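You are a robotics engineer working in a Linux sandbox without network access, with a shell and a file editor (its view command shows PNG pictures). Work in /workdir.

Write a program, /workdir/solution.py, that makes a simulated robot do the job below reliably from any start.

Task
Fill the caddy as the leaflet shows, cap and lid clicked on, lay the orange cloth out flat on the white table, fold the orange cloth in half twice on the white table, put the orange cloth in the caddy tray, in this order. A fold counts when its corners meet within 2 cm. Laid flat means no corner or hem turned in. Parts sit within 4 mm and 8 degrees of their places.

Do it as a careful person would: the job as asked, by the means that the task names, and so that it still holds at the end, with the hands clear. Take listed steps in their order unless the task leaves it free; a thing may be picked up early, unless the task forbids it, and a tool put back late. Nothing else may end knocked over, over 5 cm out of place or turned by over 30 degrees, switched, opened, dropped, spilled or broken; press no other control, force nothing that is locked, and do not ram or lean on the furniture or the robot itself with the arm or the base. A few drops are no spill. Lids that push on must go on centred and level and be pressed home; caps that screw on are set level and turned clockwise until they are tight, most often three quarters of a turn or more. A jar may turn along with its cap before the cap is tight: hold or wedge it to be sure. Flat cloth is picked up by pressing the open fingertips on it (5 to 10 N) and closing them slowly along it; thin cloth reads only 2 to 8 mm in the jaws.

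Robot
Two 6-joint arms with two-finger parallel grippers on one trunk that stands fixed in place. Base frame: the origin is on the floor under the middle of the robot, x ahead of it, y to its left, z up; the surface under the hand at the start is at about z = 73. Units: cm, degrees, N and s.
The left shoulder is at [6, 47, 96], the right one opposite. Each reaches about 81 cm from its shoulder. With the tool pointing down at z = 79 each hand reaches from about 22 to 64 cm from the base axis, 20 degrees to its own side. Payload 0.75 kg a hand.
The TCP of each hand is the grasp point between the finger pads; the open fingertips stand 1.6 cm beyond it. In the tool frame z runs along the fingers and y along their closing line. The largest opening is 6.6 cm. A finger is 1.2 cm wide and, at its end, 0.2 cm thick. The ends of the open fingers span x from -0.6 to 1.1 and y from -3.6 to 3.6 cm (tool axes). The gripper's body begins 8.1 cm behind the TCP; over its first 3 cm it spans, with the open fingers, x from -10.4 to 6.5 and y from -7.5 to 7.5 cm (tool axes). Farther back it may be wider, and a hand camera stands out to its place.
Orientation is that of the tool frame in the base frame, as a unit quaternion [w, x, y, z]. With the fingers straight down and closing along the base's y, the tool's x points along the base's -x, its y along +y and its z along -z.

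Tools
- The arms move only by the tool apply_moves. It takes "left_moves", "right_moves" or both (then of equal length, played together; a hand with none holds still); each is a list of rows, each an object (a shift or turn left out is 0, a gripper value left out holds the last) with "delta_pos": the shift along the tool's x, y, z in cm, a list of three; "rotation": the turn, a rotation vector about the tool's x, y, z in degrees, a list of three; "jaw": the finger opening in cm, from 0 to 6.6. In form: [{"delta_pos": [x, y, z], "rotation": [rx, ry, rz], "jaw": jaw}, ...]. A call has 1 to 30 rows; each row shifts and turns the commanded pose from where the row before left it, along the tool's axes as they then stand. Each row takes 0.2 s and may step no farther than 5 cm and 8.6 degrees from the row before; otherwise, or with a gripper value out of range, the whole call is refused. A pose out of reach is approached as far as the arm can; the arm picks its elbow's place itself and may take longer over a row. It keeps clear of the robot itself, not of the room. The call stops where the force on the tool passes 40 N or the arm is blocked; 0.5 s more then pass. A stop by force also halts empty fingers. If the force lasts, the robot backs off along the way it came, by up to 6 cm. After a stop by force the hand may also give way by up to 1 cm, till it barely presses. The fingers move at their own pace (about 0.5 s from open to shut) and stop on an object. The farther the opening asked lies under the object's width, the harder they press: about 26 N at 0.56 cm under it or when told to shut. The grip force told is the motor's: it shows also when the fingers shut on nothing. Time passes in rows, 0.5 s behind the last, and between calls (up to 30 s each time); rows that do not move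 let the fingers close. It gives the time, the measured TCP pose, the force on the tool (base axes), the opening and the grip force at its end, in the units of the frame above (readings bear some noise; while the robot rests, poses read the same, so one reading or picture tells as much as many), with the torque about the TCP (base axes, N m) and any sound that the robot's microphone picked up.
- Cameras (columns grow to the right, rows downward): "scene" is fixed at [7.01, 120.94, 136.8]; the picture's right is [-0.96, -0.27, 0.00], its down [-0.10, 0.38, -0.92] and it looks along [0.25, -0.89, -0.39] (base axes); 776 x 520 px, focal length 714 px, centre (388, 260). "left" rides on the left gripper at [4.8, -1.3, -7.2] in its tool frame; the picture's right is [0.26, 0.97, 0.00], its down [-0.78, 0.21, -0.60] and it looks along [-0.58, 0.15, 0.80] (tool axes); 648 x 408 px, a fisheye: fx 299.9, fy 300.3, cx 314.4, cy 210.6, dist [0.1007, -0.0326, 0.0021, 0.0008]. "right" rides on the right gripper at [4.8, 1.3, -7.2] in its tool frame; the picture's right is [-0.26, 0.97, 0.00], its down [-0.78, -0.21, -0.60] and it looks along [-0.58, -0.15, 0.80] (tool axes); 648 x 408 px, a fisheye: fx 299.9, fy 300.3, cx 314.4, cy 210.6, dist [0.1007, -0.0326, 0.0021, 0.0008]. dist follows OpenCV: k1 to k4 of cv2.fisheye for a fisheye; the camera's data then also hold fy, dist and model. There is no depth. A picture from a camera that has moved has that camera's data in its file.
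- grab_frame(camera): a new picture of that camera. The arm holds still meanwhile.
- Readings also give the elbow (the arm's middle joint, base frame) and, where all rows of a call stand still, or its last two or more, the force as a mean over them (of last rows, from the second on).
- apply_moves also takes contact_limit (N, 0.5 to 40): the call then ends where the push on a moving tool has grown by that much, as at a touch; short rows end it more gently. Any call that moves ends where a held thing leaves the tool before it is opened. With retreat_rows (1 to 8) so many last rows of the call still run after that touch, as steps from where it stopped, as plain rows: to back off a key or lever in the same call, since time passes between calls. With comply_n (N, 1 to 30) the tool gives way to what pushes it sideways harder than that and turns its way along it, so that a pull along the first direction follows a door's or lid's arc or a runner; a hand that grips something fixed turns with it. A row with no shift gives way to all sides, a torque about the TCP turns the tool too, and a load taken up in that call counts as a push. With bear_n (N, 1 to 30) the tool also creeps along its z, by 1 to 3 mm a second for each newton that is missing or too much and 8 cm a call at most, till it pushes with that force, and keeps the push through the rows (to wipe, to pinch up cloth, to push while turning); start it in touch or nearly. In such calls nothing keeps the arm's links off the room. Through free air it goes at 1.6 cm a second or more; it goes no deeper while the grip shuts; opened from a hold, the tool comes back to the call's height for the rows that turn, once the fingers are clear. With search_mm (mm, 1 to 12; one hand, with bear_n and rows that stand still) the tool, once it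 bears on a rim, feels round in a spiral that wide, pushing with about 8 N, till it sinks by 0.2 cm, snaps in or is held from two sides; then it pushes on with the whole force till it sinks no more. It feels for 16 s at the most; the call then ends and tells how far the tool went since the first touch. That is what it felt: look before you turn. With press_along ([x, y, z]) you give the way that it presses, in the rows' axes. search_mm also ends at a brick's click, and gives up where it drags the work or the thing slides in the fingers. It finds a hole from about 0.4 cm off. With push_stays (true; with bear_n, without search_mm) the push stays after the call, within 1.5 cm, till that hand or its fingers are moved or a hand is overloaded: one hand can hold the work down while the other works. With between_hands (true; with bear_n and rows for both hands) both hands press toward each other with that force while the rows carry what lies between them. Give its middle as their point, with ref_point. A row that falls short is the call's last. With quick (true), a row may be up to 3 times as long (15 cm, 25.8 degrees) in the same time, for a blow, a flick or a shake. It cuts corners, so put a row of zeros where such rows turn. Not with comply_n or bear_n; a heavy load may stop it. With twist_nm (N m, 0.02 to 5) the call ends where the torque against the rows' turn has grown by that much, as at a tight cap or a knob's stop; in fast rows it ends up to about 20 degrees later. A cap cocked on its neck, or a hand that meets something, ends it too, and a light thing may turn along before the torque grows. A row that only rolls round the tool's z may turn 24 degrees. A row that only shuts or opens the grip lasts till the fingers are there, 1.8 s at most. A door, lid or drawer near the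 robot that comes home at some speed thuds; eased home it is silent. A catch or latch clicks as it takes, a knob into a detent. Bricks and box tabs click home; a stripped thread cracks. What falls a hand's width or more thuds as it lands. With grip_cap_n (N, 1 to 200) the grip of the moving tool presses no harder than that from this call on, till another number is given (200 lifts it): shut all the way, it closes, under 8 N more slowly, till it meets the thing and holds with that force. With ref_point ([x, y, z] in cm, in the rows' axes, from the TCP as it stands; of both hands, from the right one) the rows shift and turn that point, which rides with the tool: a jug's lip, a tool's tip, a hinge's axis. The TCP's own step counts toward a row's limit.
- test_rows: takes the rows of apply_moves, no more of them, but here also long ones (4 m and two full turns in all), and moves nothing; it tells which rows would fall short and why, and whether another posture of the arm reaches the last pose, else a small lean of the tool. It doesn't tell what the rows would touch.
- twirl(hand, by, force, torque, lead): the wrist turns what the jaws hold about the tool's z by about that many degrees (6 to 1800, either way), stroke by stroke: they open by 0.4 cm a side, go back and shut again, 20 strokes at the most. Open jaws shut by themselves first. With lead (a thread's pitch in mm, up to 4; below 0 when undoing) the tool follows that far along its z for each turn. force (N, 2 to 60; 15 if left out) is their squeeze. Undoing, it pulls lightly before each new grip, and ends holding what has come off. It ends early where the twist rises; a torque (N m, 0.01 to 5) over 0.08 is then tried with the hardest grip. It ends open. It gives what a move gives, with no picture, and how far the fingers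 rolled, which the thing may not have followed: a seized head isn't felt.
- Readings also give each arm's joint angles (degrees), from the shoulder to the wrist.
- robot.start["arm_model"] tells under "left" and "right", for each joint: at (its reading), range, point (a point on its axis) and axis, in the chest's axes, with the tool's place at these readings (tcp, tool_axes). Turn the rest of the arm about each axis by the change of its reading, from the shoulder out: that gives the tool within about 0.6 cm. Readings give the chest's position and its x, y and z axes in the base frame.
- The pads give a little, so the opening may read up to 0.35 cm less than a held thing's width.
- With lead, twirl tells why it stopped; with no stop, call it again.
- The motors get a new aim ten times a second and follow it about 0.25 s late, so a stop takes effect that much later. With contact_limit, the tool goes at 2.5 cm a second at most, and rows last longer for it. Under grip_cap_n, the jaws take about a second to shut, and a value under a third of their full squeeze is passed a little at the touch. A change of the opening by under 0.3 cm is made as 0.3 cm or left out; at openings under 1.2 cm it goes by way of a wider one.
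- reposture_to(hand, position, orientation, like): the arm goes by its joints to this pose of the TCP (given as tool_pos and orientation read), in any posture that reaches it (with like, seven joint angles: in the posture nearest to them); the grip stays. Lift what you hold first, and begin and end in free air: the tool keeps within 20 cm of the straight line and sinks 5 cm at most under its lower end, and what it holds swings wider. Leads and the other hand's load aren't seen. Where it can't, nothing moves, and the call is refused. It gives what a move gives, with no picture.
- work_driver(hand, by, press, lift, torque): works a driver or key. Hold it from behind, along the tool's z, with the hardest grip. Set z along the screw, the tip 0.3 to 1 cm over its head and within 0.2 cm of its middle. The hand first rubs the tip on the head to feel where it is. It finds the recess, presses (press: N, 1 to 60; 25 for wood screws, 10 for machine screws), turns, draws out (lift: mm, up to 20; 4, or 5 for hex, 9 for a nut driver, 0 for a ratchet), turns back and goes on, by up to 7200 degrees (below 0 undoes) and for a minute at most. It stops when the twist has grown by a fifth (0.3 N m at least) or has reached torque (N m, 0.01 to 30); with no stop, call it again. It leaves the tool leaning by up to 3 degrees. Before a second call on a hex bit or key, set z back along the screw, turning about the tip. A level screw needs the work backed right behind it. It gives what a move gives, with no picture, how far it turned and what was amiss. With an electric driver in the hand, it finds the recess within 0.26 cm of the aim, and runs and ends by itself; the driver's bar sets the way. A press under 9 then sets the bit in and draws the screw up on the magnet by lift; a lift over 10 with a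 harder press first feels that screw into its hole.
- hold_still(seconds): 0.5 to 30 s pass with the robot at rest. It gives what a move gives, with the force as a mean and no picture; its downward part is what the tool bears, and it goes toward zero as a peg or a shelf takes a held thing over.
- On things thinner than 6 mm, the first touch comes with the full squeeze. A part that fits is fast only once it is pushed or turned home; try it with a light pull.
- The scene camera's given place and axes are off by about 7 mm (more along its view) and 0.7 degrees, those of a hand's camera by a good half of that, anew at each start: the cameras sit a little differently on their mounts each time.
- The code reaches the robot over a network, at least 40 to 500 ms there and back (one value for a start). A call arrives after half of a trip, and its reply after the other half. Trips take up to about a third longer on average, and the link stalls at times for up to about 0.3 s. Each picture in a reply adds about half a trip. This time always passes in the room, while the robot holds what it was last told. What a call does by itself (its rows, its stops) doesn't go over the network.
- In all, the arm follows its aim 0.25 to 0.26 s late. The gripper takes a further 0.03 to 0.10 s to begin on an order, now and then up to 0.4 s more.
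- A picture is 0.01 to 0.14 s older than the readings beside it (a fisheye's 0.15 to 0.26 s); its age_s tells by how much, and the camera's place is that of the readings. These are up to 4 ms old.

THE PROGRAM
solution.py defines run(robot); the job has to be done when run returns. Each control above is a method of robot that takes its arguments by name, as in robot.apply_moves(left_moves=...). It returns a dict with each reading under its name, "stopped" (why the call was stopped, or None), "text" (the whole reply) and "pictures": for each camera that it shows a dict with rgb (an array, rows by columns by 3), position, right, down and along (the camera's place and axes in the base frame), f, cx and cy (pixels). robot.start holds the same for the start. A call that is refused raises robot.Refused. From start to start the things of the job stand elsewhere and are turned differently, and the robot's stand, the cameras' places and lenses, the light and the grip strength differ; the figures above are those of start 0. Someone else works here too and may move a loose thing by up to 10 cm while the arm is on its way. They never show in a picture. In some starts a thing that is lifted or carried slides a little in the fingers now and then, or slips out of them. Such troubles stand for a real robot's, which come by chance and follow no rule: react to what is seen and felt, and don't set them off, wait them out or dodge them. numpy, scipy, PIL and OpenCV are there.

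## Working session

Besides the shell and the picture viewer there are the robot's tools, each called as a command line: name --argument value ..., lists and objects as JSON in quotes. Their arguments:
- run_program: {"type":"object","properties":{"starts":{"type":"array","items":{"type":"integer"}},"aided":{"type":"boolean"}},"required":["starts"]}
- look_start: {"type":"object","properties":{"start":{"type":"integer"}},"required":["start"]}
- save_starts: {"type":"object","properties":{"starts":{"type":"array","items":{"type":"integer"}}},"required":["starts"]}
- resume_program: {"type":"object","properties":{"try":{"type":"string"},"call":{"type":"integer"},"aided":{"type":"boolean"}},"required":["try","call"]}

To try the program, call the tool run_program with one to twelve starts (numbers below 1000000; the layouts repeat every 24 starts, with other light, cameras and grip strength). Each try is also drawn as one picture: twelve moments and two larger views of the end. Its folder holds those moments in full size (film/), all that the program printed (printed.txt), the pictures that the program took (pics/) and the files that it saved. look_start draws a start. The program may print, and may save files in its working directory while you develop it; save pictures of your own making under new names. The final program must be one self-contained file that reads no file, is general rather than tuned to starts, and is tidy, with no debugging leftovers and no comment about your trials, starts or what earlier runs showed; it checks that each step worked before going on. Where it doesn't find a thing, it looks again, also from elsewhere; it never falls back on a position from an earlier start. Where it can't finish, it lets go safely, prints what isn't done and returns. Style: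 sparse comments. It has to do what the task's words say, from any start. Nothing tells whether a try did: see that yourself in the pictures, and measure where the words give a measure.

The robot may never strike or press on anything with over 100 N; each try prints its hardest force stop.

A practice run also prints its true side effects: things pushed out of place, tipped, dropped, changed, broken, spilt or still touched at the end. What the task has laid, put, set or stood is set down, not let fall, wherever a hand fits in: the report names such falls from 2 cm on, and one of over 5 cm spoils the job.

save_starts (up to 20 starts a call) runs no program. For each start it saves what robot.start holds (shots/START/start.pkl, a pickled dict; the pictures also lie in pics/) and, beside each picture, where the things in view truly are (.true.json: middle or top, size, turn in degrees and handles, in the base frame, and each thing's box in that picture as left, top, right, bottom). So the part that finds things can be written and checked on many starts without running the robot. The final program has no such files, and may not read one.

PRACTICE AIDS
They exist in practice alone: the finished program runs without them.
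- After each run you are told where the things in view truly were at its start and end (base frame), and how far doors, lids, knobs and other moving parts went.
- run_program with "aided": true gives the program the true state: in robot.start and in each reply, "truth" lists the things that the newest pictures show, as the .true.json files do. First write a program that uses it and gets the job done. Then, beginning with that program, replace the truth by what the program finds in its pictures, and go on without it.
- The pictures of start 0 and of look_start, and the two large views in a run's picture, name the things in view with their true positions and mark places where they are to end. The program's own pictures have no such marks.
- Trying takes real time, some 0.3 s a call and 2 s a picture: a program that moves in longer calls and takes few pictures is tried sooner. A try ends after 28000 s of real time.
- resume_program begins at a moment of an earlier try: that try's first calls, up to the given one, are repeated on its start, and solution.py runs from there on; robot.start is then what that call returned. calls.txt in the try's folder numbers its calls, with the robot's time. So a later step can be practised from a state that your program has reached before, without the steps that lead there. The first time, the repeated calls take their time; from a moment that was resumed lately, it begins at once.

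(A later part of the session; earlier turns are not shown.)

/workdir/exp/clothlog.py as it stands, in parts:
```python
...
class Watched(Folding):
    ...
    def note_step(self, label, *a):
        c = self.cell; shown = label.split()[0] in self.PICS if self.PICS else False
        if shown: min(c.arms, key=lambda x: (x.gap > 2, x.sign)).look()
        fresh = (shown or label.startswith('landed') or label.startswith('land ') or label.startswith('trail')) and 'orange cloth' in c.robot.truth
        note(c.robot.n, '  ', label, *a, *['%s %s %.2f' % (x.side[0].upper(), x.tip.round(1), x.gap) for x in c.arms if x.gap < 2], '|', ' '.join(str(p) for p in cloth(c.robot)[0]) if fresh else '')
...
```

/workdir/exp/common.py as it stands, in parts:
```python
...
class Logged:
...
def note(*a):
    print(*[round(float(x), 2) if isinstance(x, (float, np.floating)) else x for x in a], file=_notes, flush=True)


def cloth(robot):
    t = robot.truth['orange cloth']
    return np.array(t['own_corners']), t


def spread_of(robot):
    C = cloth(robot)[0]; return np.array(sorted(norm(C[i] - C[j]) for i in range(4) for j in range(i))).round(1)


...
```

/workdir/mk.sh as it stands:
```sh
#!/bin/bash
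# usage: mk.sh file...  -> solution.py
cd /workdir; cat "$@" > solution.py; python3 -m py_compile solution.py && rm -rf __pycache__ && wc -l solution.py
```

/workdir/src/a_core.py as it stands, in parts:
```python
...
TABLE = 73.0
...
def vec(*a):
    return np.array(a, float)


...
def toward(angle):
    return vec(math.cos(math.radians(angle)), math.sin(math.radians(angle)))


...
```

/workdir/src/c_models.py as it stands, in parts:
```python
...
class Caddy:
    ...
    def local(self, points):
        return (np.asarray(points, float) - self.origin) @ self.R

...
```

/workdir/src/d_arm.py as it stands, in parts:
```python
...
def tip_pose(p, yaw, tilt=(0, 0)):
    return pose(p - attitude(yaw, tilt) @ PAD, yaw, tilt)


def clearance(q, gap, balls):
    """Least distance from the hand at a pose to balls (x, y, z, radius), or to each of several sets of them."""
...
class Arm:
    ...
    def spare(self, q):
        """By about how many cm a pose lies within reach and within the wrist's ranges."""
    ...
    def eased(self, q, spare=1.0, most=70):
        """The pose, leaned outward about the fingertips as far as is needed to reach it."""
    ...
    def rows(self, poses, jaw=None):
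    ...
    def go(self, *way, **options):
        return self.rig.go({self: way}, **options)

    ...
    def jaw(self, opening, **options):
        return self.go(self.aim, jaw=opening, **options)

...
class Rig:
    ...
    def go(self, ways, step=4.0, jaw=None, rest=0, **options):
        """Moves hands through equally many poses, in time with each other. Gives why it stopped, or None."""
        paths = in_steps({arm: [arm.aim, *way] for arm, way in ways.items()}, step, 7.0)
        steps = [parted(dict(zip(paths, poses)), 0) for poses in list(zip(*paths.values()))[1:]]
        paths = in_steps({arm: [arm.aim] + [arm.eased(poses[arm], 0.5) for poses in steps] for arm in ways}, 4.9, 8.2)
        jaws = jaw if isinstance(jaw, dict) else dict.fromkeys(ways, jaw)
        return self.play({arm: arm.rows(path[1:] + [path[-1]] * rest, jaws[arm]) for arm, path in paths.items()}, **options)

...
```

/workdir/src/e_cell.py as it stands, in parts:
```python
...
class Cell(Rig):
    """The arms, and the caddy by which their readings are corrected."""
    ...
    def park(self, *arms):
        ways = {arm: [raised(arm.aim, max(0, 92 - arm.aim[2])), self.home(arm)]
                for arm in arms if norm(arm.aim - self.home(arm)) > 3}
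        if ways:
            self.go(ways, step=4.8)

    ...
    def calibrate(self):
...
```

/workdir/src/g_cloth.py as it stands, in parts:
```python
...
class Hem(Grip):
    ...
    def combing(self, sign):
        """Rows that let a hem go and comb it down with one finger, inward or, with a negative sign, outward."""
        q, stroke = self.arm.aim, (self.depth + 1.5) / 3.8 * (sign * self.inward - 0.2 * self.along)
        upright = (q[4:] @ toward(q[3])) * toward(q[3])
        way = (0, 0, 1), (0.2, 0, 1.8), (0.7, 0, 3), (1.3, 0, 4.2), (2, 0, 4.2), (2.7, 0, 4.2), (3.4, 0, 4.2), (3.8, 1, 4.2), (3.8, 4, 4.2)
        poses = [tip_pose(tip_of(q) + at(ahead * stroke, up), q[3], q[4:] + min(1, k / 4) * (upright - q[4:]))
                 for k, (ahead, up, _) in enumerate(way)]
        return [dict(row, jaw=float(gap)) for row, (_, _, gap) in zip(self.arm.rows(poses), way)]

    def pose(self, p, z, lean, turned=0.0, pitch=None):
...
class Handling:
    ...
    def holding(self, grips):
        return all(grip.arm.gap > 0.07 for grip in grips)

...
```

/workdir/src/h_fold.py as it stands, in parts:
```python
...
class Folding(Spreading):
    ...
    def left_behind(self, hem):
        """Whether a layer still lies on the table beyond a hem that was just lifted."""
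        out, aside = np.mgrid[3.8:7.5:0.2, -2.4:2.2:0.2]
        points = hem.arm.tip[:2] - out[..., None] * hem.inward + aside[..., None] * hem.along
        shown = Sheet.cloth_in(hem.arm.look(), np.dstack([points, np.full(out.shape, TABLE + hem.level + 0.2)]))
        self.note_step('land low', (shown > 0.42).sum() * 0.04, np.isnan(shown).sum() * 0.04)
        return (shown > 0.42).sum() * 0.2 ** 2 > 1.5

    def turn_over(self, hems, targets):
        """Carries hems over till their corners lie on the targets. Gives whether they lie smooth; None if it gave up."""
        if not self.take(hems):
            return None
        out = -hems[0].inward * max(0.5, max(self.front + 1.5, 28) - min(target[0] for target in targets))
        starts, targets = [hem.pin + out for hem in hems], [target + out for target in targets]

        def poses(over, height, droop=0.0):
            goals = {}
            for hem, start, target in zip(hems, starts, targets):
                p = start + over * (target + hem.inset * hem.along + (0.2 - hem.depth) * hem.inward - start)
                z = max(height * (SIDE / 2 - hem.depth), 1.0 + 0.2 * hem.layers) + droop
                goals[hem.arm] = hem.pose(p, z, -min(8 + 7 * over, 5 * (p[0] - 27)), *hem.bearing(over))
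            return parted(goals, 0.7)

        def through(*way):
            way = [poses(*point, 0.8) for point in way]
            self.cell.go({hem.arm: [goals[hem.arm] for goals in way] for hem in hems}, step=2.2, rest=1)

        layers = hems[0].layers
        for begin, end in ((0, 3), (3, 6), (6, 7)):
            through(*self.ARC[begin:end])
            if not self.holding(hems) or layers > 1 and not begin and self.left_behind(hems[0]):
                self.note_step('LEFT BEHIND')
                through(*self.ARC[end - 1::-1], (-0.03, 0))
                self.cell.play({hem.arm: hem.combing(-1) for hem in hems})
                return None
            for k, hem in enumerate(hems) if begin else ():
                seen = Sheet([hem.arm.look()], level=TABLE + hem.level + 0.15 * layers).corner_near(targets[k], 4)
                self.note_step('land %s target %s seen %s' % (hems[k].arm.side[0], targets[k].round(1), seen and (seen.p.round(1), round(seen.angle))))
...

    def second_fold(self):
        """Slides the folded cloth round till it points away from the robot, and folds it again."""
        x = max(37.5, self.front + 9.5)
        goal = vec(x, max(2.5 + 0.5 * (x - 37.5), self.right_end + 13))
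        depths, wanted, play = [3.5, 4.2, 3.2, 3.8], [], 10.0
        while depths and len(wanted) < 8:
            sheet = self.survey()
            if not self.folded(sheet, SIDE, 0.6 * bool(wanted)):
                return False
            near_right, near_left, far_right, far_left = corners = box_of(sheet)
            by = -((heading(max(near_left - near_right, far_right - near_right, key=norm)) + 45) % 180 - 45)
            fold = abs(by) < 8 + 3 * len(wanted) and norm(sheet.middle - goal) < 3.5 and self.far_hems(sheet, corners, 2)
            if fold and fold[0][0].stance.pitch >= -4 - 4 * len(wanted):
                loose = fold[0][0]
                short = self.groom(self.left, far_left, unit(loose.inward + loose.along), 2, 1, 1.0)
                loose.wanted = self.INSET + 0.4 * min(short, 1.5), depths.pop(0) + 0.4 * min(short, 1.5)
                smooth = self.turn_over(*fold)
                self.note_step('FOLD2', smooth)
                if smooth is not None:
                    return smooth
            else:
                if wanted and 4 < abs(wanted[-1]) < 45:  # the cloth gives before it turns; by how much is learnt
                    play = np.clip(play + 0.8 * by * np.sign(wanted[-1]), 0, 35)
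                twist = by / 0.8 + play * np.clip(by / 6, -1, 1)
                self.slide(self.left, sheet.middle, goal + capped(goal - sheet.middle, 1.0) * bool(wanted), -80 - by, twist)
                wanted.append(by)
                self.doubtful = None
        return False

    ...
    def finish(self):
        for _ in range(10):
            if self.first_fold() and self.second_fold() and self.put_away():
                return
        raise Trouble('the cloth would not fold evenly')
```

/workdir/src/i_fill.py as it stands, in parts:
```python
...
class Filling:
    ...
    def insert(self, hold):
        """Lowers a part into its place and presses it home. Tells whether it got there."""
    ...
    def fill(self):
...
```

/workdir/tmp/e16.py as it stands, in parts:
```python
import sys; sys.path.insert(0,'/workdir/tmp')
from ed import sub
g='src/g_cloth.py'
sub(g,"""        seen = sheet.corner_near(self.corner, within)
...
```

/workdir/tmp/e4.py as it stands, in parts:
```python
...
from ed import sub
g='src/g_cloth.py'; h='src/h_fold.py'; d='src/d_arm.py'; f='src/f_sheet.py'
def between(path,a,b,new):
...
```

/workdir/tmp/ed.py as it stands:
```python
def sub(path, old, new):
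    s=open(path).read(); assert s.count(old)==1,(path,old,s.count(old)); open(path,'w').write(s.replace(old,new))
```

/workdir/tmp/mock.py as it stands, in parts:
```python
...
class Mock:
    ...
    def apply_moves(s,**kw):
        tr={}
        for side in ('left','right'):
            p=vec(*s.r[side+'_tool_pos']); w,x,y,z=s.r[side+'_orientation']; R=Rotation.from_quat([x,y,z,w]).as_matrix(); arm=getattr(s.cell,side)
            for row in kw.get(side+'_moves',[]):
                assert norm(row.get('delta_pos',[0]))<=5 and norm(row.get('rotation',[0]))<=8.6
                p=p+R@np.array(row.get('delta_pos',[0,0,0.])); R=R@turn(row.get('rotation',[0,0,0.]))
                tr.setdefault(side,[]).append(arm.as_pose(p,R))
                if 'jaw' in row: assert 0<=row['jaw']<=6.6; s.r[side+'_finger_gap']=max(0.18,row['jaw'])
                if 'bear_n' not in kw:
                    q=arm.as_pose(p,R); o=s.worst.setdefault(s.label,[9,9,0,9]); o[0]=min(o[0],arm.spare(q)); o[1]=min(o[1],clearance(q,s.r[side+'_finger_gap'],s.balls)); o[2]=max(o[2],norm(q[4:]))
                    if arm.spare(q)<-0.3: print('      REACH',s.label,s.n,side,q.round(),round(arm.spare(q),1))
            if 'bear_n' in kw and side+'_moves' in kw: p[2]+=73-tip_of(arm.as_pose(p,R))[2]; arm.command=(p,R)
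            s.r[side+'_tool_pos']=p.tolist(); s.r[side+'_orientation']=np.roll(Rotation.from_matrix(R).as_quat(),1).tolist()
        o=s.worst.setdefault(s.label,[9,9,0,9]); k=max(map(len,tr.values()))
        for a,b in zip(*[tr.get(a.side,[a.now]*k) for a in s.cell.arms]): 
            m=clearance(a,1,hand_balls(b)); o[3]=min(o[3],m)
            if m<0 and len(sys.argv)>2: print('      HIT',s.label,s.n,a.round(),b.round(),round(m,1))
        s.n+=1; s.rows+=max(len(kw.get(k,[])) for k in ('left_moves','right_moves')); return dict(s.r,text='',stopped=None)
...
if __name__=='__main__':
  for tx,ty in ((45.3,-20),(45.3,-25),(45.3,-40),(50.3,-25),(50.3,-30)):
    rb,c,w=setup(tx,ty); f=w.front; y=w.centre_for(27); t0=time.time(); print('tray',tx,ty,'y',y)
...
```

```bash
cd /workdir && cat > tmp/e17.py <<'E'
import sys; sys.path.insert(0,'/workdir/tmp')
from ed import sub
g='src/g_cloth.py'; h='src/h_fold.py'
sub(g,"""        return [dict(row, jaw=float(gap)) for row, (_, _, gap) in zip(self.arm.rows(poses), way)]
""","""        return [dict(row, jaw=float(gap)) for row, (_, _, gap) in zip(self.arm.rows([self.arm.eased(q, 0.3) for q in poses]), way)]
""")
sub(h,"""        x = max(37.5, self.front + 9.5)
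        goal = vec(x, max(2.5 + 0.5 * (x - 37.5), self.right_end + 13))
        depths, wanted, play = [3.5, 4.2, 3.2, 3.8], [], 10.0
""","""        goal, depths, wanted, play = self.strip_place(), [3.5, 4.2, 3.2, 3.8], [], 10.0
""")
sub(h,"""    def second_fold(self):
""","""    def strip_place(self):
        \"\"\"Where the left hand can stand nearly upright at the folded cloth's far end, which it must to take both layers.\"\"\"
        x = max(37.5, self.front + 9.5)

        def reaches(arm, y, pitch):
            return arm.spare(tip_pose(vec(x + 12.5, y + 4 * arm.sign, TABLE - 1), 90 * arm.sign, (-3, -pitch * arm.sign))) > 1.2

        y = next((y for y in np.arange(0, 7, 0.5) if reaches(self.left, y, 6) or not reaches(self.right, y + 1, 36)), 7)
        return vec(x, max(y, self.right_end + 13))

    def second_fold(self):
""")
sub('tmp/mock.py',"if arm.spare(q)<-0.3: print(","if clearance(q,s.r[side+'_finger_gap'],s.balls)<-1: print('      NEAR',s.label,s.n,side,q.round(),sys._getframe(2).f_code.co_name,sys._getframe(3).f_code.co_name)\n                    if arm.spare(q)<-0.3: print(")
sub('tmp/mock.py',"((45.3,-20),(45.3,-25),(45.3,-40),(50.3,-25),(50.3,-30))","((45.3,-25),(50.3,-25))")
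E
python3 tmp/e17.py; python3 tmp/mock.py 0 2>&1 | cut -c1-420 | awk '/REACH|NEAR/{n++; if(n>22) next} {print}'
```

```text
tray 45.3 -25 y 4.5
   flat True True
    slide [37.5  3.5] 10 -122
      NEAR fold2 124 right [ 55.  -2.  77. -91.   5.  32.] turn_over second_fold
      NEAR fold2 124 right [ 56.  -2.  77. -91.   6.  33.] turn_over second_fold
      NEAR fold2 124 right [ 57.  -2.  77. -91.   7.  34.] turn_over second_fold
      NEAR fold2 124 right [ 57.  -2.  78. -91.   7.  34.] turn_over second_fold
      NEAR fold2 152 left [ 23.  10.  76.  72.  -5. -15.] turn_over second_fold
      NEAR fold2 152 left [ 22.  10.  77.  72.  -5. -15.] turn_over second_fold
      NEAR fold2 152 right [ 23.  -2.  76. -72.  -5.  15.] turn_over second_fold
      NEAR fold2 152 right [ 23.  -2.  77. -72.  -5.  15.] turn_over second_fold
      NEAR fold2 154 left [ 22.  10.  81.  72.  -5. -15.] go go
    True
    True None ['Hl y-89 s0 p4', 'Hr y90 s0 p20', 'Hl y90 s0 p-8', 'Hr y-89 s0 p-28', 'Hl y90 s0 p-8', 'Hr y-89 s0 p-28', 'Hr y90 s0 p16']
    {'': [6.1, 9.0, 1.2, 9.0], 'tidy': [1.8, 2.4, 8.9, 9.0], 'survey': [4.7, 2.6, 7.0, 9.0], 'fold1': [1.2, -0.8, 21.5, 1.4], 'slide': [6.6, 4.5, 12.0, 9.0], 'fold2': [0.2, -1.6, 34.8, 1.4], 'stow': [1.0, 2.9, 28.7, 9.0], 'tray': [3.6, 1.8, 26.9, 9.0]} 1509 7
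tray 50.3 -25 y 4.5
   flat True True
    slide [39.3  1. ] 10 -122
    slide [39.3  0.5] -80 0
    slide [39.3  1. ] -80 0
    slide [39.3  0.5] -80 0
    slide [39.3  1. ] -80 0
    True
    True None ['Hl y-89 s0 p16', 'Hr y60 s-30 p24', 'Hl y90 s0 p-16', 'Hr y-99 s-10 p-20', 'Hl y90 s0 p-16', 'Hr y-99 s-10 p-20', 'Hr y90 s0 p16']
    {'': [6.1, 9.0, 1.2, 9.0], 'tidy': [1.0, 3.1, 20.4, 9.0], 'survey': [2.0, 9.0, 7.0, 9.0], 'fold1': [0.6, 0.8, 25.3, 1.5], 'slide': [4.9, 9.0, 12.6, 9.0], 'fold2': [0.4, 1.1, 33.5, 1.7], 'stow': [0.8, 2.7, 28.7, 9.0], 'tray': [4.5, 1.8, 26.8, 9.0]} 1757 8
```

```bash
cd /workdir && cat > tmp/e18.py <<'E'
import sys; sys.path.insert(0,'/workdir/tmp')
from ed import sub
h='src/h_fold.py'
sub(h,"""        def reaches(arm, y, pitch):
            return arm.spare(tip_pose(vec(x + 12.5, y + 4 * arm.sign, TABLE - 1), 90 * arm.sign, (-3, -pitch * arm.sign))) > 1.2

        y = next((y for y in np.arange(0, 7, 0.5) if reaches(self.left, y, 6) or not reaches(self.right, y + 1, 36)), 7)
""","""        def reaches(arm, y, yaw, pitch):
            return arm.spare(tip_pose(vec(x + 12.5, y, TABLE - 1), yaw, pitch * toward(yaw) - (3, 0))) > 1.2

        y = next((y for y in np.arange(0, 7, 0.5)
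                  if reaches(self.left, y + 4, 90, -6) or not reaches(self.right, y - 3, -110, -32)), 7)
""")
sub(h,"""        starts, targets = [hem.pin + out for hem in hems], [target + out for target in targets]

        def poses(over, height, droop=0.0):
            goals = {}
            for hem, start, target in zip(hems, starts, targets):
                p = start""","""        targets, layers = [target + out for target in targets], hems[0].layers

        def poses(over, height, droop=0.0, drawn=1):
            goals = {}
            for hem, target in zip(hems, targets):
                start = hem.pin + drawn * out
                p = start""")
sub(h,"""        def through(*way):
            way = [poses(*point, 0.8) for point in way]
            self.cell.go({hem.arm: [goals[hem.arm] for goals in way] for hem in hems}, step=2.2, rest=1)

        layers = hems[0].layers
        for begin, end in ((0, 3), (3, 6), (6, 7)):
            through(*self.ARC[begin:end])
            if not self.holding(hems) or layers > 1 and not begin and self.left_behind(hems[0]):
                self.note_step('LEFT BEHIND')
                through(*self.ARC[end - 1::-1], (-0.03, 0))
                self.cell.play({hem.arm: hem.combing(-1) for hem in hems})
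                return None
            for k, hem in enumerate(hems) if begin else ():
""","""        def through(way, drawn=1):
            way = [poses(*point, 0.8, drawn) for point in way]
            self.cell.go({hem.arm: [goals[hem.arm] for goals in way] for hem in hems}, step=2.2, rest=1)
            return self.holding(hems)

        def put_back(way):
            self.note_step('LEFT BEHIND')
            through([*way[::-1], (-0.03, 0)], 0)
            self.cell.play({hem.arm: hem.combing(-1) for hem in hems})

        if layers > 1 and (not through(self.ARC[:3], 0) or self.left_behind(hems[0])):
            return put_back(self.ARC[:2])
        for way in (self.ARC[:-1], self.ARC[-1:]):
            if not through(way):
                return put_back(self.ARC[:-1])
            for k, hem in enumerate(hems):
""")
E
python3 tmp/e18.py; python3 tmp/mock.py 0 2>&1 | cut -c1-420 | awk '/REACH|NEAR/{n++; if(n>12) next} {print}'
cat > exp/g1.py <<'E'


def run(robot):
    robot = Logged(robot)
    import traceback
    try:
        c = Cell(robot)
        c.calibrate()
        sh, x = c.fit_note
        note('caddy', c.caddy.origin[:2], c.caddy.yaw, sh, x[3:15].round(1), np.abs(x[15:]).max())
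        try:
            Filling(c).fill(); note(robot.n, 'FILLED', round(time.time() - robot.t0))
        except Exception:
            note(traceback.format_exc()); c.right.jaw(6.6); c.park(*c.arms)
        w = Watched(c); w.CAP = 2700; w.PICS = ('down', 'released')
        w.finish()
        note('END', c.caddy.local(cloth(robot)[0]).ravel(), spread_of(robot), round(time.time() - robot.t0))
    except Exception:
        note(traceback.format_exc())
E
sed -i "s/or label.startswith('trail'))/or label.startswith('trail'))/" exp/clothlog.py
./mk.sh src/[a-i]_*.py exp/common.py exp/clothlog.py exp/g1.py
```

```text
tray 45.3 -25 y 4.5
   flat True True
    slide [37.5  4. ] 10 -122
      NEAR fold2 151 right [ 23.  -1.  76. -72.  -5.  15.] turn_over second_fold
      NEAR fold2 151 right [ 23.  -1.  77. -72.  -5.  15.] turn_over second_fold
    True
    True None ['Hl y-89 s0 p4', 'Hr y90 s0 p20', 'Hl y89 s0 p-12', 'Hr y-99 s-10 p-24', 'Hl y89 s0 p-12', 'Hr y-99 s-10 p-24', 'Hr y90 s0 p20']
    {'': [6.1, 9.0, 1.2, 9.0], 'tidy': [1.8, 2.4, 8.9, 9.0], 'survey': [4.7, 2.6, 7.0, 9.0], 'fold1': [1.2, -0.8, 21.5, 1.4], 'slide': [6.6, 4.5, 12.0, 9.0], 'fold2': [0.9, -1.3, 25.3, 1.6], 'stow': [1.1, 2.8, 28.7, 9.0], 'tray': [3.6, 1.8, 26.8, 9.0]} 1514 8
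tray 50.3 -25 y 4.5
   flat True True
    slide [39.3  5. ] 10 -122
    True
    True None ['Hl y-89 s0 p16', 'Hr y60 s-30 p24', 'Hl y89 s0 p-4', 'Hr y-110 s-20 p-28', 'Hl y90 s0 p-4', 'Hr y-110 s-20 p-28', 'Hr y89 s0 p32']
    {'': [6.1, 9.0, 1.2, 9.0], 'tidy': [1.0, 3.1, 20.4, 9.0], 'survey': [2.0, 9.0, 7.0, 9.0], 'fold1': [0.6, 0.8, 25.3, 1.5], 'slide': [5.6, 9.0, 12.6, 9.0], 'fold2': [0.2, 1.9, 29.1, 1.0], 'stow': [1.3, 2.8, 36.5, 9.0], 'tray': [4.5, 1.8, 27.1, 9.0]} 1520 7
2340 solution.py
```

run_program --starts '[113,114,115,116,117,118,119,120,121,122,123,124]' --aided true

```text
start 113: the program ran to its end; ended at 1058 s after 533 calls; force stops 0; side effects: none; picture: runs/054_start113/film.png
truly, at the start (base frame, cm): screen spray middle [35.5, 5.0, 77.8], turned 71.0 degrees; dust brush middle [30.3, -19.3, 79.1], turned -77.0 degrees; putty tin middle [29.9, -28.9, 74.8], turned -161.0 degrees; spray cap middle [34.7, 15.0, 74.5], turned 107.0 degrees; putty lid middle [33.6, -2.0, 73.6], turned 162.0 degrees; orange cloth middle [51.4, 8.1, 74.5], its own corners [[43.4, 16.3, 73.6], [45.6, 10.0, 73.0], [54.4, -1.9, 73.1], [63.0, 13.5, 75.6]], 33% lying open; white table top [56.8, 33.0, 73.0], turned -90.0 degrees; caddy tray top [45.3, -20.0, 73.6], turned -90.0 degrees; brush stand middle [30.3, -19.3, 74.2], turned -77.0 degrees; cleaning caddy middle [48.2, -20.0, 74.8], turned -90.0 degrees
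truly, at the end (base frame, cm): screen spray middle [55.9, -14.7, 78.4], turned 69.0 degrees; dust brush middle [56.2, -20.7, 79.1], turned -90.0 degrees; putty tin middle [56.3, -26.5, 75.4], turned 99.0 degrees; spray cap middle [55.9, -14.7, 82.3], turned 44.0 degrees; putty lid middle [56.3, -26.5, 77.1], turned 63.0 degrees; orange cloth middle [38.3, 5.6, 73.3], its own corners [[51.1, 11.2, 73.8], [49.4, 11.7, 73.2], [24.5, 11.3, 74.1], [24.1, 9.4, 73.3]], 49% lying open; white table top [56.8, 33.0, 73.0], turned -90.0 degrees; caddy tray top [43.8, -21.0, 73.6], turned -89.0 degrees; brush stand middle [30.5, -19.1, 74.2], turned -78.0 degrees; cleaning caddy middle [46.7, -20.9, 74.8], turned -89.0 degrees

start 114: the program ran to its end; ended at 975 s after 501 calls; force stops 0; side effects: none; picture: runs/054_start114/film.png
truly, at the start (base frame, cm): screen spray middle [37.0, -21.0, 77.8], turned 5.0 degrees; dust brush middle [28.0, -32.5, 79.1], turned -91.0 degrees; putty tin middle [30.5, -47.1, 74.8], turned 9.0 degrees; spray cap middle [33.2, -14.2, 74.5], turned -74.0 degrees; putty lid middle [36.1, -2.2, 73.6], turned -5.0 degrees; orange cloth middle [50.9, -11.1, 74.8], its own corners [[41.6, -6.4, 73.1], [44.9, -11.5, 73.1], [56.7, -19.7, 73.1], [52.3, -3.6, 73.1]], 24% lying open; white table top [56.8, 18.0, 73.0], turned -90.0 degrees; caddy tray top [45.3, -35.0, 73.6], turned -90.0 degrees; brush stand middle [28.0, -32.5, 74.2], turned -91.0 degrees; cleaning caddy middle [48.2, -35.0, 74.8], turned -90.0 degrees
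truly, at the end (base frame, cm): screen spray middle [57.6, -29.0, 78.4], turned -87.0 degrees; dust brush middle [57.7, -35.0, 79.1], turned -51.0 degrees; putty tin middle [57.7, -40.8, 75.4], turned 156.0 degrees; spray cap middle [57.6, -29.0, 82.3], turned -79.0 degrees; putty lid middle [57.7, -40.8, 77.1], turned -29.0 degrees; orange cloth middle [45.6, -34.6, 74.1], its own corners [[50.1, -26.7, 74.7], [53.2, -34.5, 74.1], [50.7, -26.0, 74.1], [50.5, -26.4, 75.0]], 28% lying open; white table top [56.8, 18.0, 73.0], turned -90.0 degrees; caddy tray top [45.4, -35.0, 73.6], turned -90.0 degrees; brush stand middle [28.2, -32.5, 74.2], turned -91.0 degrees; cleaning caddy middle [48.3, -35.0, 74.8], turned -90.0 degrees; green t-shirt middle [50.2, 39.1, 76.5], its own corners (two of the hem, then the upper outer ends) [[52.6, 33.1, 73.1], [47.9, 38.2, 73.1], [51.2, 49.9, 73.1], [54.1, 41.6, 73.1]], the middle of its top edge [52.4, 40.7, 80.7], 17% lying open; folded green t-shirt middle [43.3, 71.2, 76.1], turned -89.0 degrees; folded green t-shirt middle [44.1, 71.7, 74.0], turned -91.0 degrees; leaflet middle [76.9, -24.4, 86.3], turned -89.0 degrees

start 115: the program ran to its end; ended at 635 s after 380 calls; force stops 0; side effects: none; picture: runs/054_start115/film.png
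truly, at the start (base frame, cm): screen spray middle [44.4, 4.5, 77.8], turned -12.0 degrees; dust brush middle [31.7, -28.9, 79.1], turned -64.0 degrees; putty tin middle [31.7, -37.2, 74.8], turned 13.0 degrees; spray cap middle [38.5, -12.7, 74.5], turned 100.0 degrees; putty lid middle [28.3, -10.8, 73.6], turned 115.0 degrees; orange cloth middle [53.8, -1.9, 74.4], its own corners [[42.4, -0.8, 73.6], [47.5, -5.6, 73.1], [62.9, -6.4, 73.1], [63.6, 6.7, 73.2]], 31% lying open; white table top [56.8, 23.0, 73.0], turned -90.0 degrees; caddy tray top [45.3, -30.0, 73.6], turned -90.0 degrees; brush stand middle [31.7, -28.9, 74.2], turned -64.0 degrees; cleaning caddy middle [48.2, -30.0, 74.8], turned -90.0 degrees; leaflet middle [75.0, -19.2, 86.3], turned -97.0 degrees
truly, at the end (base frame, cm): screen spray middle [57.7, -24.0, 78.4], turned -111.0 degrees; dust brush middle [57.7, -30.0, 79.1], turned -56.0 degrees; putty tin middle [57.7, -35.7, 75.4], turned -104.0 degrees; spray cap middle [57.7, -24.0, 82.3], turned 98.0 degrees; putty lid middle [57.7, -35.7, 77.1], turned 32.0 degrees; orange cloth middle [45.1, -30.2, 74.0], its own corners [[49.5, -21.5, 74.6], [49.9, -25.1, 74.9], [48.7, -22.0, 73.7], [51.5, -22.5, 73.7]], 29% lying open; white table top [56.8, 23.0, 73.0], turned -90.0 degrees; caddy tray top [45.4, -30.0, 73.6], turned -90.0 degrees; brush stand middle [31.9, -28.9, 74.2], turned -65.0 degrees; cleaning caddy middle [48.3, -30.0, 74.8], turned -90.0 degrees; green t-shirt middle [50.2, 44.1, 76.5], its own corners (two of the hem, then the upper outer ends) [[52.6, 38.1, 73.1], [47.9, 43.2, 73.1], [51.2, 54.9, 73.1], [54.1, 46.6, 73.1]], the middle of its top edge [52.4, 45.7, 80.7], 17% lying open; leaflet middle [75.0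, -19.2, 86.3], turned -97.0 degrees; folded green t-shirt middle [43.3, 76.2, 76.1], turned -89.0 degrees; folded green t-shirt middle [44.1, 76.7, 74.0], turned -91.0 degrees

start 116: the program ran to its end; ended at 608 s after 335 calls; force stops 0; side effects: none; picture: runs/054_start116/film.png
truly, at the start (base frame, cm): screen spray middle [36.9, 7.9, 77.8], turned 87.0 degrees; dust brush middle [30.9, -28.7, 79.1], turned -71.0 degrees; putty tin middle [30.4, -14.5, 74.8], turned 127.0 degrees; spray cap middle [39.5, -8.2, 74.5], turned 99.0 degrees; putty lid middle [31.6, -0.2, 73.6], turned 8.0 degrees; orange cloth middle [53.4, 1.2, 75.0], its own corners [[44.7, 5.2, 73.1], [46.6, 0.8, 73.1], [59.1, -7.9, 73.1], [51.6, 7.2, 74.5]], 23% lying open; white table top [56.8, 28.0, 73.0], turned -90.0 degrees; caddy tray top [45.3, -25.0, 73.6], turned -90.0 degrees; brush stand middle [30.9, -28.7, 74.2], turned -71.0 degrees; cleaning caddy middle [48.2, -25.0, 74.8], turned -90.0 degrees
truly, at the end (base frame, cm): screen spray middle [57.6, -19.0, 78.4], turned -12.0 degrees; dust brush middle [57.6, -24.9, 79.1], turned -65.0 degrees; putty tin middle [57.7, -30.8, 75.4], turned 97.0 degrees; spray cap middle [57.6, -19.0, 82.3], turned 102.0 degrees; putty lid middle [57.7, -30.8, 77.1], turned 75.0 degrees; orange cloth middle [45.0, -24.8, 74.0], its own corners [[52.7, -20.3, 74.7], [49.7, -16.9, 74.0], [51.0, -17.3, 74.2], [49.8, -17.9, 74.2]], 27% lying open; white table top [56.8, 28.0, 73.0], turned -90.0 degrees; caddy tray top [45.3, -25.0, 73.6], turned -90.0 degrees; brush stand middle [31.1, -28.6, 74.2], turned -70.0 degrees; cleaning caddy middle [48.2, -25.0, 74.8], turned -90.0 degrees; green t-shirt middle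 [50.2, 49.2, 76.5], its own corners (two of the hem, then the upper outer ends) [[52.6, 43.1, 73.1], [47.9, 48.2, 73.1], [51.2, 59.9, 73.1], [54.0, 51.6, 73.1]], the middle of its top edge [52.3, 50.7, 80.7], 17% lying open; leaflet middle [73.9, -13.8, 86.3], turned -88.0 degrees

start 117: the program ran to its end; ended at 782 s after 429 calls; force stops 0; side effects: none; picture: runs/054_start117/film.png
truly, at the start (base frame, cm): screen spray middle [34.6, -0.1, 77.8], turned -84.0 degrees; dust brush middle [33.3, -26.4, 79.1], turned -104.0 degrees; putty tin middle [34.8, -40.8, 74.8], turned -117.0 degrees; spray cap middle [32.5, -12.5, 74.5], turned 121.0 degrees; putty lid middle [43.0, -12.1, 73.6], turned 110.0 degrees; orange cloth middle [60.8, -4.2, 74.8], its own corners [[52.2, 2.0, 73.1], [57.0, -2.6, 73.1], [68.1, -11.3, 74.8], [60.5, 4.2, 73.1]], 22% lying open; white table top [61.8, 23.0, 73.0], turned -90.0 degrees; caddy tray top [50.3, -30.0, 73.6], turned -90.0 degrees; brush stand middle [33.3, -26.4, 74.2], turned -104.0 degrees; cleaning caddy middle [53.2, -30.0, 74.8], turned -90.0 degrees
truly, at the end (base frame, cm): screen spray middle [62.6, -24.0, 78.4], turned -166.0 degrees; dust brush middle [62.6, -30.0, 79.1], turned -106.0 degrees; putty tin middle [62.7, -35.8, 75.4], turned -47.0 degrees; spray cap middle [62.6, -24.0, 82.3], turned 162.0 degrees; putty lid middle [62.7, -35.8, 77.1], turned 68.0 degrees; orange cloth middle [47.6, -0.9, 73.6], its own corners [[30.1, -5.9, 73.1], [50.2, -10.6, 73.3], [55.4, 8.6, 75.5], [41.7, 2.3, 74.1]], 57% lying open; white table top [61.8, 23.0, 73.0], turned -90.0 degrees; caddy tray top [50.3, -30.0, 73.6], turned -90.0 degrees; brush stand middle [33.5,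 -26.5, 74.2], turned -104.0 degrees; cleaning caddy middle [53.2, -30.0, 74.8], turned -90.0 degrees; green t-shirt middle [55.2, 44.1, 76.5], its own corners (two of the hem, then the upper outer ends) [[57.6, 38.1, 73.1], [52.9, 43.2, 73.1], [56.2, 54.9, 73.1], [59.1, 46.6, 73.1]], the middle of its top edge [57.4, 45.7, 80.7], 17% lying open

start 118: the program ran to its end; ended at 734 s after 377 calls; force stops 0; side effects: none; picture: runs/054_start118/film.png
truly, at the start (base frame, cm): screen spray middle [38.9, -14.0, 77.8], turned -39.0 degrees; dust brush middle [28.3, -30.2, 79.1], turned -83.0 degrees; putty tin middle [30.3, -37.1, 74.8], turned -62.0 degrees; spray cap middle [30.3, -13.9, 74.5], turned 170.0 degrees; putty lid middle [30.3, -0.8, 73.6], turned 64.0 degrees; orange cloth middle [53.2, -6.6, 74.6], its own corners [[45.8, 2.7, 74.2], [46.0, -6.4, 73.2], [54.4, -17.5, 73.1], [55.4, -1.9, 74.5]], 29% lying open; white table top [56.8, 23.0, 73.0], turned -90.0 degrees; caddy tray top [45.3, -30.0, 73.6], turned -90.0 degrees; brush stand middle [28.3, -30.2, 74.2], turned -83.0 degrees; cleaning caddy middle [48.2, -30.0, 74.8], turned -90.0 degrees; leaflet middle [71.9, -20.5, 86.3], turned -90.0 degrees
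truly, at the end (base frame, cm): screen spray middle [38.9, -14.0, 77.8], turned -39.0 degrees; dust brush middle [28.3, -30.1, 79.1], turned -74.0 degrees; putty tin middle [32.4, -30.4, 74.8], turned 35.0 degrees; spray cap middle [30.6, -14.0, 74.5], turned 163.0 degrees; orange cloth middle [39.8, -0.2, 73.4], its own corners [[26.3, 12.7, 73.3], [27.8, -12.5, 73.1], [48.3, -11.8, 75.4], [49.6, 11.5, 75.6]], 83% lying open; white table top [56.8, 23.0, 73.0], turned -90.0 degrees; caddy tray top [45.3, -30.0, 73.6], turned -90.0 degrees; brush stand middle [28.3, -30.1, 74.2], turned -84.0 degrees; cleaning caddy middle [48.2, -30.0, 74.8], turned -90.0 degrees

start 119: the program ran to its end; ended at 790 s after 409 calls; force stops 0; side effects: none; picture: runs/054_start119/film.png
truly, at the start (base frame, cm): screen spray middle [29.9, -13.8, 77.8], turned -46.0 degrees; dust brush middle [30.6, -21.6, 79.1], turned -102.0 degrees; putty tin middle [28.4, -33.3, 74.8], turned 168.0 degrees; spray cap middle [39.7, -10.9, 74.5], turned 118.0 degrees; putty lid middle [33.1, -5.5, 73.6], turned -82.0 degrees; orange cloth middle [53.1, -2.2, 74.7], its own corners [[43.8, 1.3, 74.4], [48.6, -3.4, 73.1], [61.2, -8.1, 73.1], [53.9, 6.0, 73.1]], 22% lying open; white table top [56.8, 28.0, 73.0], turned -90.0 degrees; caddy tray top [45.3, -25.0, 73.6], turned -90.0 degrees; brush stand middle [30.6, -21.6, 74.2], turned -102.0 degrees; cleaning caddy middle [48.2, -25.0, 74.8], turned -90.0 degrees; leaflet middle [72.6, -11.2, 86.3], turned -90.0 degrees
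truly, at the end (base frame, cm): screen spray middle [57.6, -19.0, 78.4], turned -138.0 degrees; dust brush middle [57.6, -25.0, 79.1], turned -105.0 degrees; putty tin middle [57.6, -30.8, 75.4], turned -92.0 degrees; spray cap middle [57.6, -19.0, 82.3], turned 131.0 degrees; putty lid middle [57.6, -30.8, 77.1], turned 23.0 degrees; orange cloth middle [44.3, -24.5, 74.0], its own corners [[49.7, -17.6, 74.5], [49.1, -17.4, 74.4], [51.1, -17.6, 74.9], [49.2, -17.5, 74.0]], 27% lying open; white table top [56.8, 28.0, 73.0], turned -90.0 degrees; caddy tray top [45.3, -25.0, 73.6], turned -90.0 degrees; brush stand middle [30.6, -21.5, 74.2], turned -102.0 degrees; cleaning caddy middle [48.2, -25.0, 74.8], turned -90.0 degrees; green t-shirt middle [50.2, 49.1, 76.5], its own corners (two of the hem, then the upper outer ends) [[52.6, 43.1, 73.1], [47.9, 48.2, 73.1], [51.2, 59.9, 73.1], [54.1, 51.6, 73.1]], the middle of its top edge [52.4, 50.7, 80.7], 17% lying open; leaflet middle [72.6, -11.2, 86.3], turned -90.0 degrees

start 120: the program ran to its end; ended at 710 s after 407 calls; force stops 0; side effects: none; picture: runs/054_start120/film.png
truly, at the start (base frame, cm): screen spray middle [31.5, -15.2, 77.8], turned 131.0 degrees; dust brush middle [28.4, -21.0, 79.1], turned -84.0 degrees; putty tin middle [28.5, -33.4, 74.8], turned -22.0 degrees; spray cap middle [34.3, 11.9, 74.5], turned 134.0 degrees; putty lid middle [36.2, -3.2, 73.6], turned 49.0 degrees; orange cloth middle [53.6, 0.9, 74.7], its own corners [[44.5, 8.3, 74.0], [47.2, 2.6, 73.1], [54.4, -11.3, 73.1], [58.9, 3.6, 75.0]], 30% lying open; white table top [56.8, 28.0, 73.0], turned -90.0 degrees; caddy tray top [45.3, -25.0, 73.6], turned -90.0 degrees; cleaning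 caddy middle [48.2, -25.0, 74.8], turned -90.0 degrees; brush stand middle [28.4, -21.0, 74.2], turned -84.0 degrees
truly, at the end (base frame, cm): screen spray middle [57.6, -19.0, 78.4], turned 42.0 degrees; dust brush middle [57.6, -24.9, 79.1], turned -109.0 degrees; putty tin middle [57.7, -30.7, 75.4], turned 61.0 degrees; spray cap middle [57.6, -19.0, 82.3], turned 60.0 degrees; putty lid middle [57.7, -30.7, 77.1], turned 22.0 degrees; orange cloth middle [45.1, -25.5, 74.1], its own corners [[50.2, -17.8, 74.9], [50.8, -17.6, 73.7], [51.8, -19.4, 73.7], [48.7, -18.9, 73.6]], 27% lying open; white table top [56.8, 28.0, 73.0], turned -90.0 degrees; caddy tray top [45.3, -25.0, 73.6], turned -90.0 degrees; brush stand middle [28.4, -20.9, 74.2], turned -85.0 degrees; cleaning caddy middle [48.2, -25.0, 74.8], turned -90.0 degrees; green t-shirt middle [50.2, 49.1, 76.5], its own corners (two of the hem, then the upper outer ends) [[52.6, 43.1, 73.1], [47.9, 48.2, 73.1], [51.2, 59.9, 73.1], [54.1, 51.6, 73.1]], the middle of its top edge [52.4, 50.7, 80.7], 17% lying open

start 121: the program ran to its end; ended at 821 s after 456 calls; force stops 1, the hardest at 40 N; side effects: none; picture: runs/054_start121/film.png
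truly, at the start (base frame, cm): screen spray middle [28.9, -20.0, 77.8], turned -38.0 degrees; dust brush middle [32.2, -35.8, 79.1], turned -92.0 degrees; putty tin middle [31.8, -43.1, 74.8], turned -101.0 degrees; spray cap middle [28.8, -10.6, 74.5], turned 57.0 degrees; putty lid middle [41.8, -21.4, 73.6], turned -86.0 degrees; orange cloth middle [54.5, -11.1, 74.5], its own corners [[43.1, -7.2, 73.7], [48.4, -10.7, 73.1], [60.1, -19.0, 73.1], [59.4, -6.1, 74.7]], 30% lying open; white table top [56.8, 18.0, 73.0], turned -90.0 degrees; caddy tray top [45.3, -35.0, 73.6], turned -90.0 degrees; brush stand middle [32.2, -35.8, 74.2], turned -92.0 degrees; cleaning caddy middle [48.2, -35.0, 74.8], turned -90.0 degrees
truly, at the end (base frame, cm): screen spray middle [57.7, -29.0, 78.4], turned -138.0 degrees; dust brush middle [57.7, -35.0, 79.1], turned -12.0 degrees; putty tin middle [57.7, -40.8, 75.4], turned 152.0 degrees; spray cap middle [57.7, -29.0, 82.3], turned 21.0 degrees; putty lid middle [57.7, -40.8, 77.1], turned 147.0 degrees; orange cloth middle [45.8, -35.2, 74.1], its own corners [[51.2, -28.1, 74.0], [51.3, -28.1, 74.1], [50.6, -26.6, 74.8], [52.2, -31.3, 75.4]], 27% lying open; white table top [56.8, 18.0, 73.0], turned -90.0 degrees; caddy tray top [45.4, -35.0, 73.6], turned -90.0 degrees; brush stand middle [32.4, -35.8, 74.2], turned -92.0 degrees; cleaning caddy middle [48.3, -35.0, 74.8], turned -90.0 degrees; green t-shirt middle [50.2, 39.1, 76.5], its own corners (two of the hem, then the upper outer ends) [[52.6, 33.1, 73.1], [47.9, 38.2, 73.1], [51.2, 49.9, 73.1], [54.1, 41.6, 73.1]], the middle of its top edge [52.4, 40.7, 80.7], 17% lying open; leaflet middle [78.3, -25.8, 86.3], turned -90.0 degrees

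start 122: the program ran to its end; ended at 1123 s after 610 calls; force stops 0; side effects: screen cloth on the floor; picture: runs/054_start122/film.png
truly, at the start (base frame, cm): screen spray middle [43.1, -11.5, 77.8], turned -151.0 degrees; dust brush middle [33.8, -34.1, 79.1], turned -112.0 degrees; putty tin middle [32.3, -24.2, 74.8], turned 29.0 degrees; spray cap middle [30.9, -12.8, 74.5], turned 98.0 degrees; putty lid middle [40.0, 2.9, 73.6], turned -162.0 degrees; orange cloth middle [57.7, -3.4, 74.9], its own corners [[48.7, 0.8, 73.7], [50.6, -4.4, 73.1], [65.1, -11.1, 73.1], [60.6, 4.2, 73.1]], 24% lying open; white table top [61.8, 23.0, 73.0], turned -90.0 degrees; caddy tray top [50.3, -30.0, 73.6], turned -90.0 degrees; brush stand middle [33.8, -34.1, 74.2], turned -112.0 degrees; cleaning caddy middle [53.2, -30.0, 74.8], turned -90.0 degrees
truly, at the end (base frame, cm): screen spray middle [62.7, -24.0, 78.4], turned 117.0 degrees; dust brush middle [62.7, -30.0, 79.1], turned -160.0 degrees; putty tin middle [62.8, -35.8, 75.4], turned 42.0 degrees; spray cap middle [62.7, -24.0, 82.3], turned 56.0 degrees; putty lid middle [62.8, -35.8, 77.1], turned 113.0 degrees; orange cloth middle [30.8, 8.1, 1.9], its own corners [[28.3, 7.8, 0.1], [27.8, 9.7, 0.1], [21.4, 11.2, 3.5], [41.9, 8.6, 0.1]], 32% lying open; white table top [61.8, 23.0, 73.0], turned -90.0 degrees; caddy tray top [50.4, -30.0, 73.6], turned -90.0 degrees; brush stand middle [34.1, -34.0, 74.2], turned -112.0 degrees

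start 123: the program ran to its end; ended at 618 s after 344 calls; force stops 0; side effects: screen cloth on the floor; picture: runs/054_start123/film.png
truly, at the start (base frame, cm): screen spray middle [38.6, -0.6, 77.8], turned -166.0 degrees; dust brush middle [35.6, -30.5, 79.1], turned -90.0 degrees; putty tin middle [36.0, -37.6, 74.8], turned -133.0 degrees; spray cap middle [44.0, -13.2, 74.5], turned -169.0 degrees; putty lid middle [34.1, -23.5, 73.6], turned 7.0 degrees; orange cloth middle [55.2, -5.3, 75.1], its own corners [[46.6, -1.1, 73.1], [49.5, -5.8, 73.1], [62.3, -12.0, 73.1], [53.9, 0.9, 73.1]], 22% lying open; white table top [61.8, 23.0, 73.0], turned -90.0 degrees; caddy tray top [50.3, -30.0, 73.6], turned -90.0 degrees; cleaning caddy middle [53.2, -30.0, 74.8], turned -90.0 degrees; brush stand middle [35.6, -30.5, 74.2], turned -90.0 degrees; leaflet middle [77.7, -20.1, 86.3], turned -89.0 degrees
truly, at the end (base frame, cm): screen spray middle [62.6, -24.1, 78.4], turned 95.0 degrees; dust brush middle [62.6, -30.1, 79.1], turned -84.0 degrees; putty tin middle [62.6, -35.8, 75.4], turned 118.0 degrees; spray cap middle [62.6, -24.1, 82.3], turned -146.0 degrees; putty lid middle [62.6, -35.8, 77.2], turned 56.0 degrees; orange cloth middle [32.6, 10.2, 1.0], its own corners [[21.8, 14.4, 0.2], [41.8, 15.3, 0.1], [41.9, 15.0, 0.8], [22.3, 11.7, 1.6]], 35% lying open; white table top [61.8, 23.0, 73.0], turned -90.0 degrees; caddy tray top [50.3, -30.0, 73.6], turned -90.0 degrees; brush stand middle [35.6, -30.4, 74.2], turned -90.0 degrees

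start 124: the program ran to its end; ended at 905 s after 393 calls; force stops 0; side effects: none; picture: runs/054_start124/film.png
truly, at the start (base frame, cm): screen spray middle [33.1, -2.9, 77.8], turned 67.0 degrees; dust brush middle [31.0, -20.8, 79.1], turned -72.0 degrees; putty tin middle [29.4, -28.5, 74.8], turned -75.0 degrees; spray cap middle [38.6, 3.6, 74.5], turned 68.0 degrees; putty lid middle [30.3, -11.4, 73.6], turned 38.0 degrees; orange cloth middle [48.9, 9.7, 74.8], its own corners [[38.5, 13.6, 73.6], [43.1, 8.2, 73.1], [56.1, 2.9, 73.1], [51.9, 17.5, 74.5]], 26% lying open; white table top [56.8, 33.0, 73.0], turned -90.0 degrees; caddy tray top [45.3, -20.0, 73.6], turned -90.0 degrees; cleaning caddy middle [48.2, -20.0, 74.8], turned -90.0 degrees; brush stand middle [31.0, -20.8, 74.2], turned -72.0 degrees; leaflet middle [74.0, -4.1, 86.3], turned -90.0 degrees
truly, at the end (base frame, cm): screen spray middle [57.5, -14.0, 78.4], turned -35.0 degrees; dust brush middle [57.5, -20.0, 79.1], turned -79.0 degrees; putty tin middle [57.6, -25.8, 75.4], turned -180.0 degrees; spray cap middle [57.5, -14.0, 82.3], turned 72.0 degrees; putty lid middle [57.6, -25.8, 77.1], turned 11.0 degrees; orange cloth middle [46.2, 5.8, 73.7], its own corners [[46.7, -0.9, 73.3], [49.8, 19.5, 73.9], [49.7, -5.6, 73.2], [32.4, -0.6, 74.2]], 45% lying open; white table top [56.8, 33.0, 73.0], turned -90.0 degrees; caddy tray top [45.2, -20.0, 73.6], turned -90.0 degrees; brush stand middle [31.0, -20.9, 74.2], turned -72.0 degrees; cleaning caddy middle [48.1, -20.0, 74.8], turned -90.0 degrees
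```

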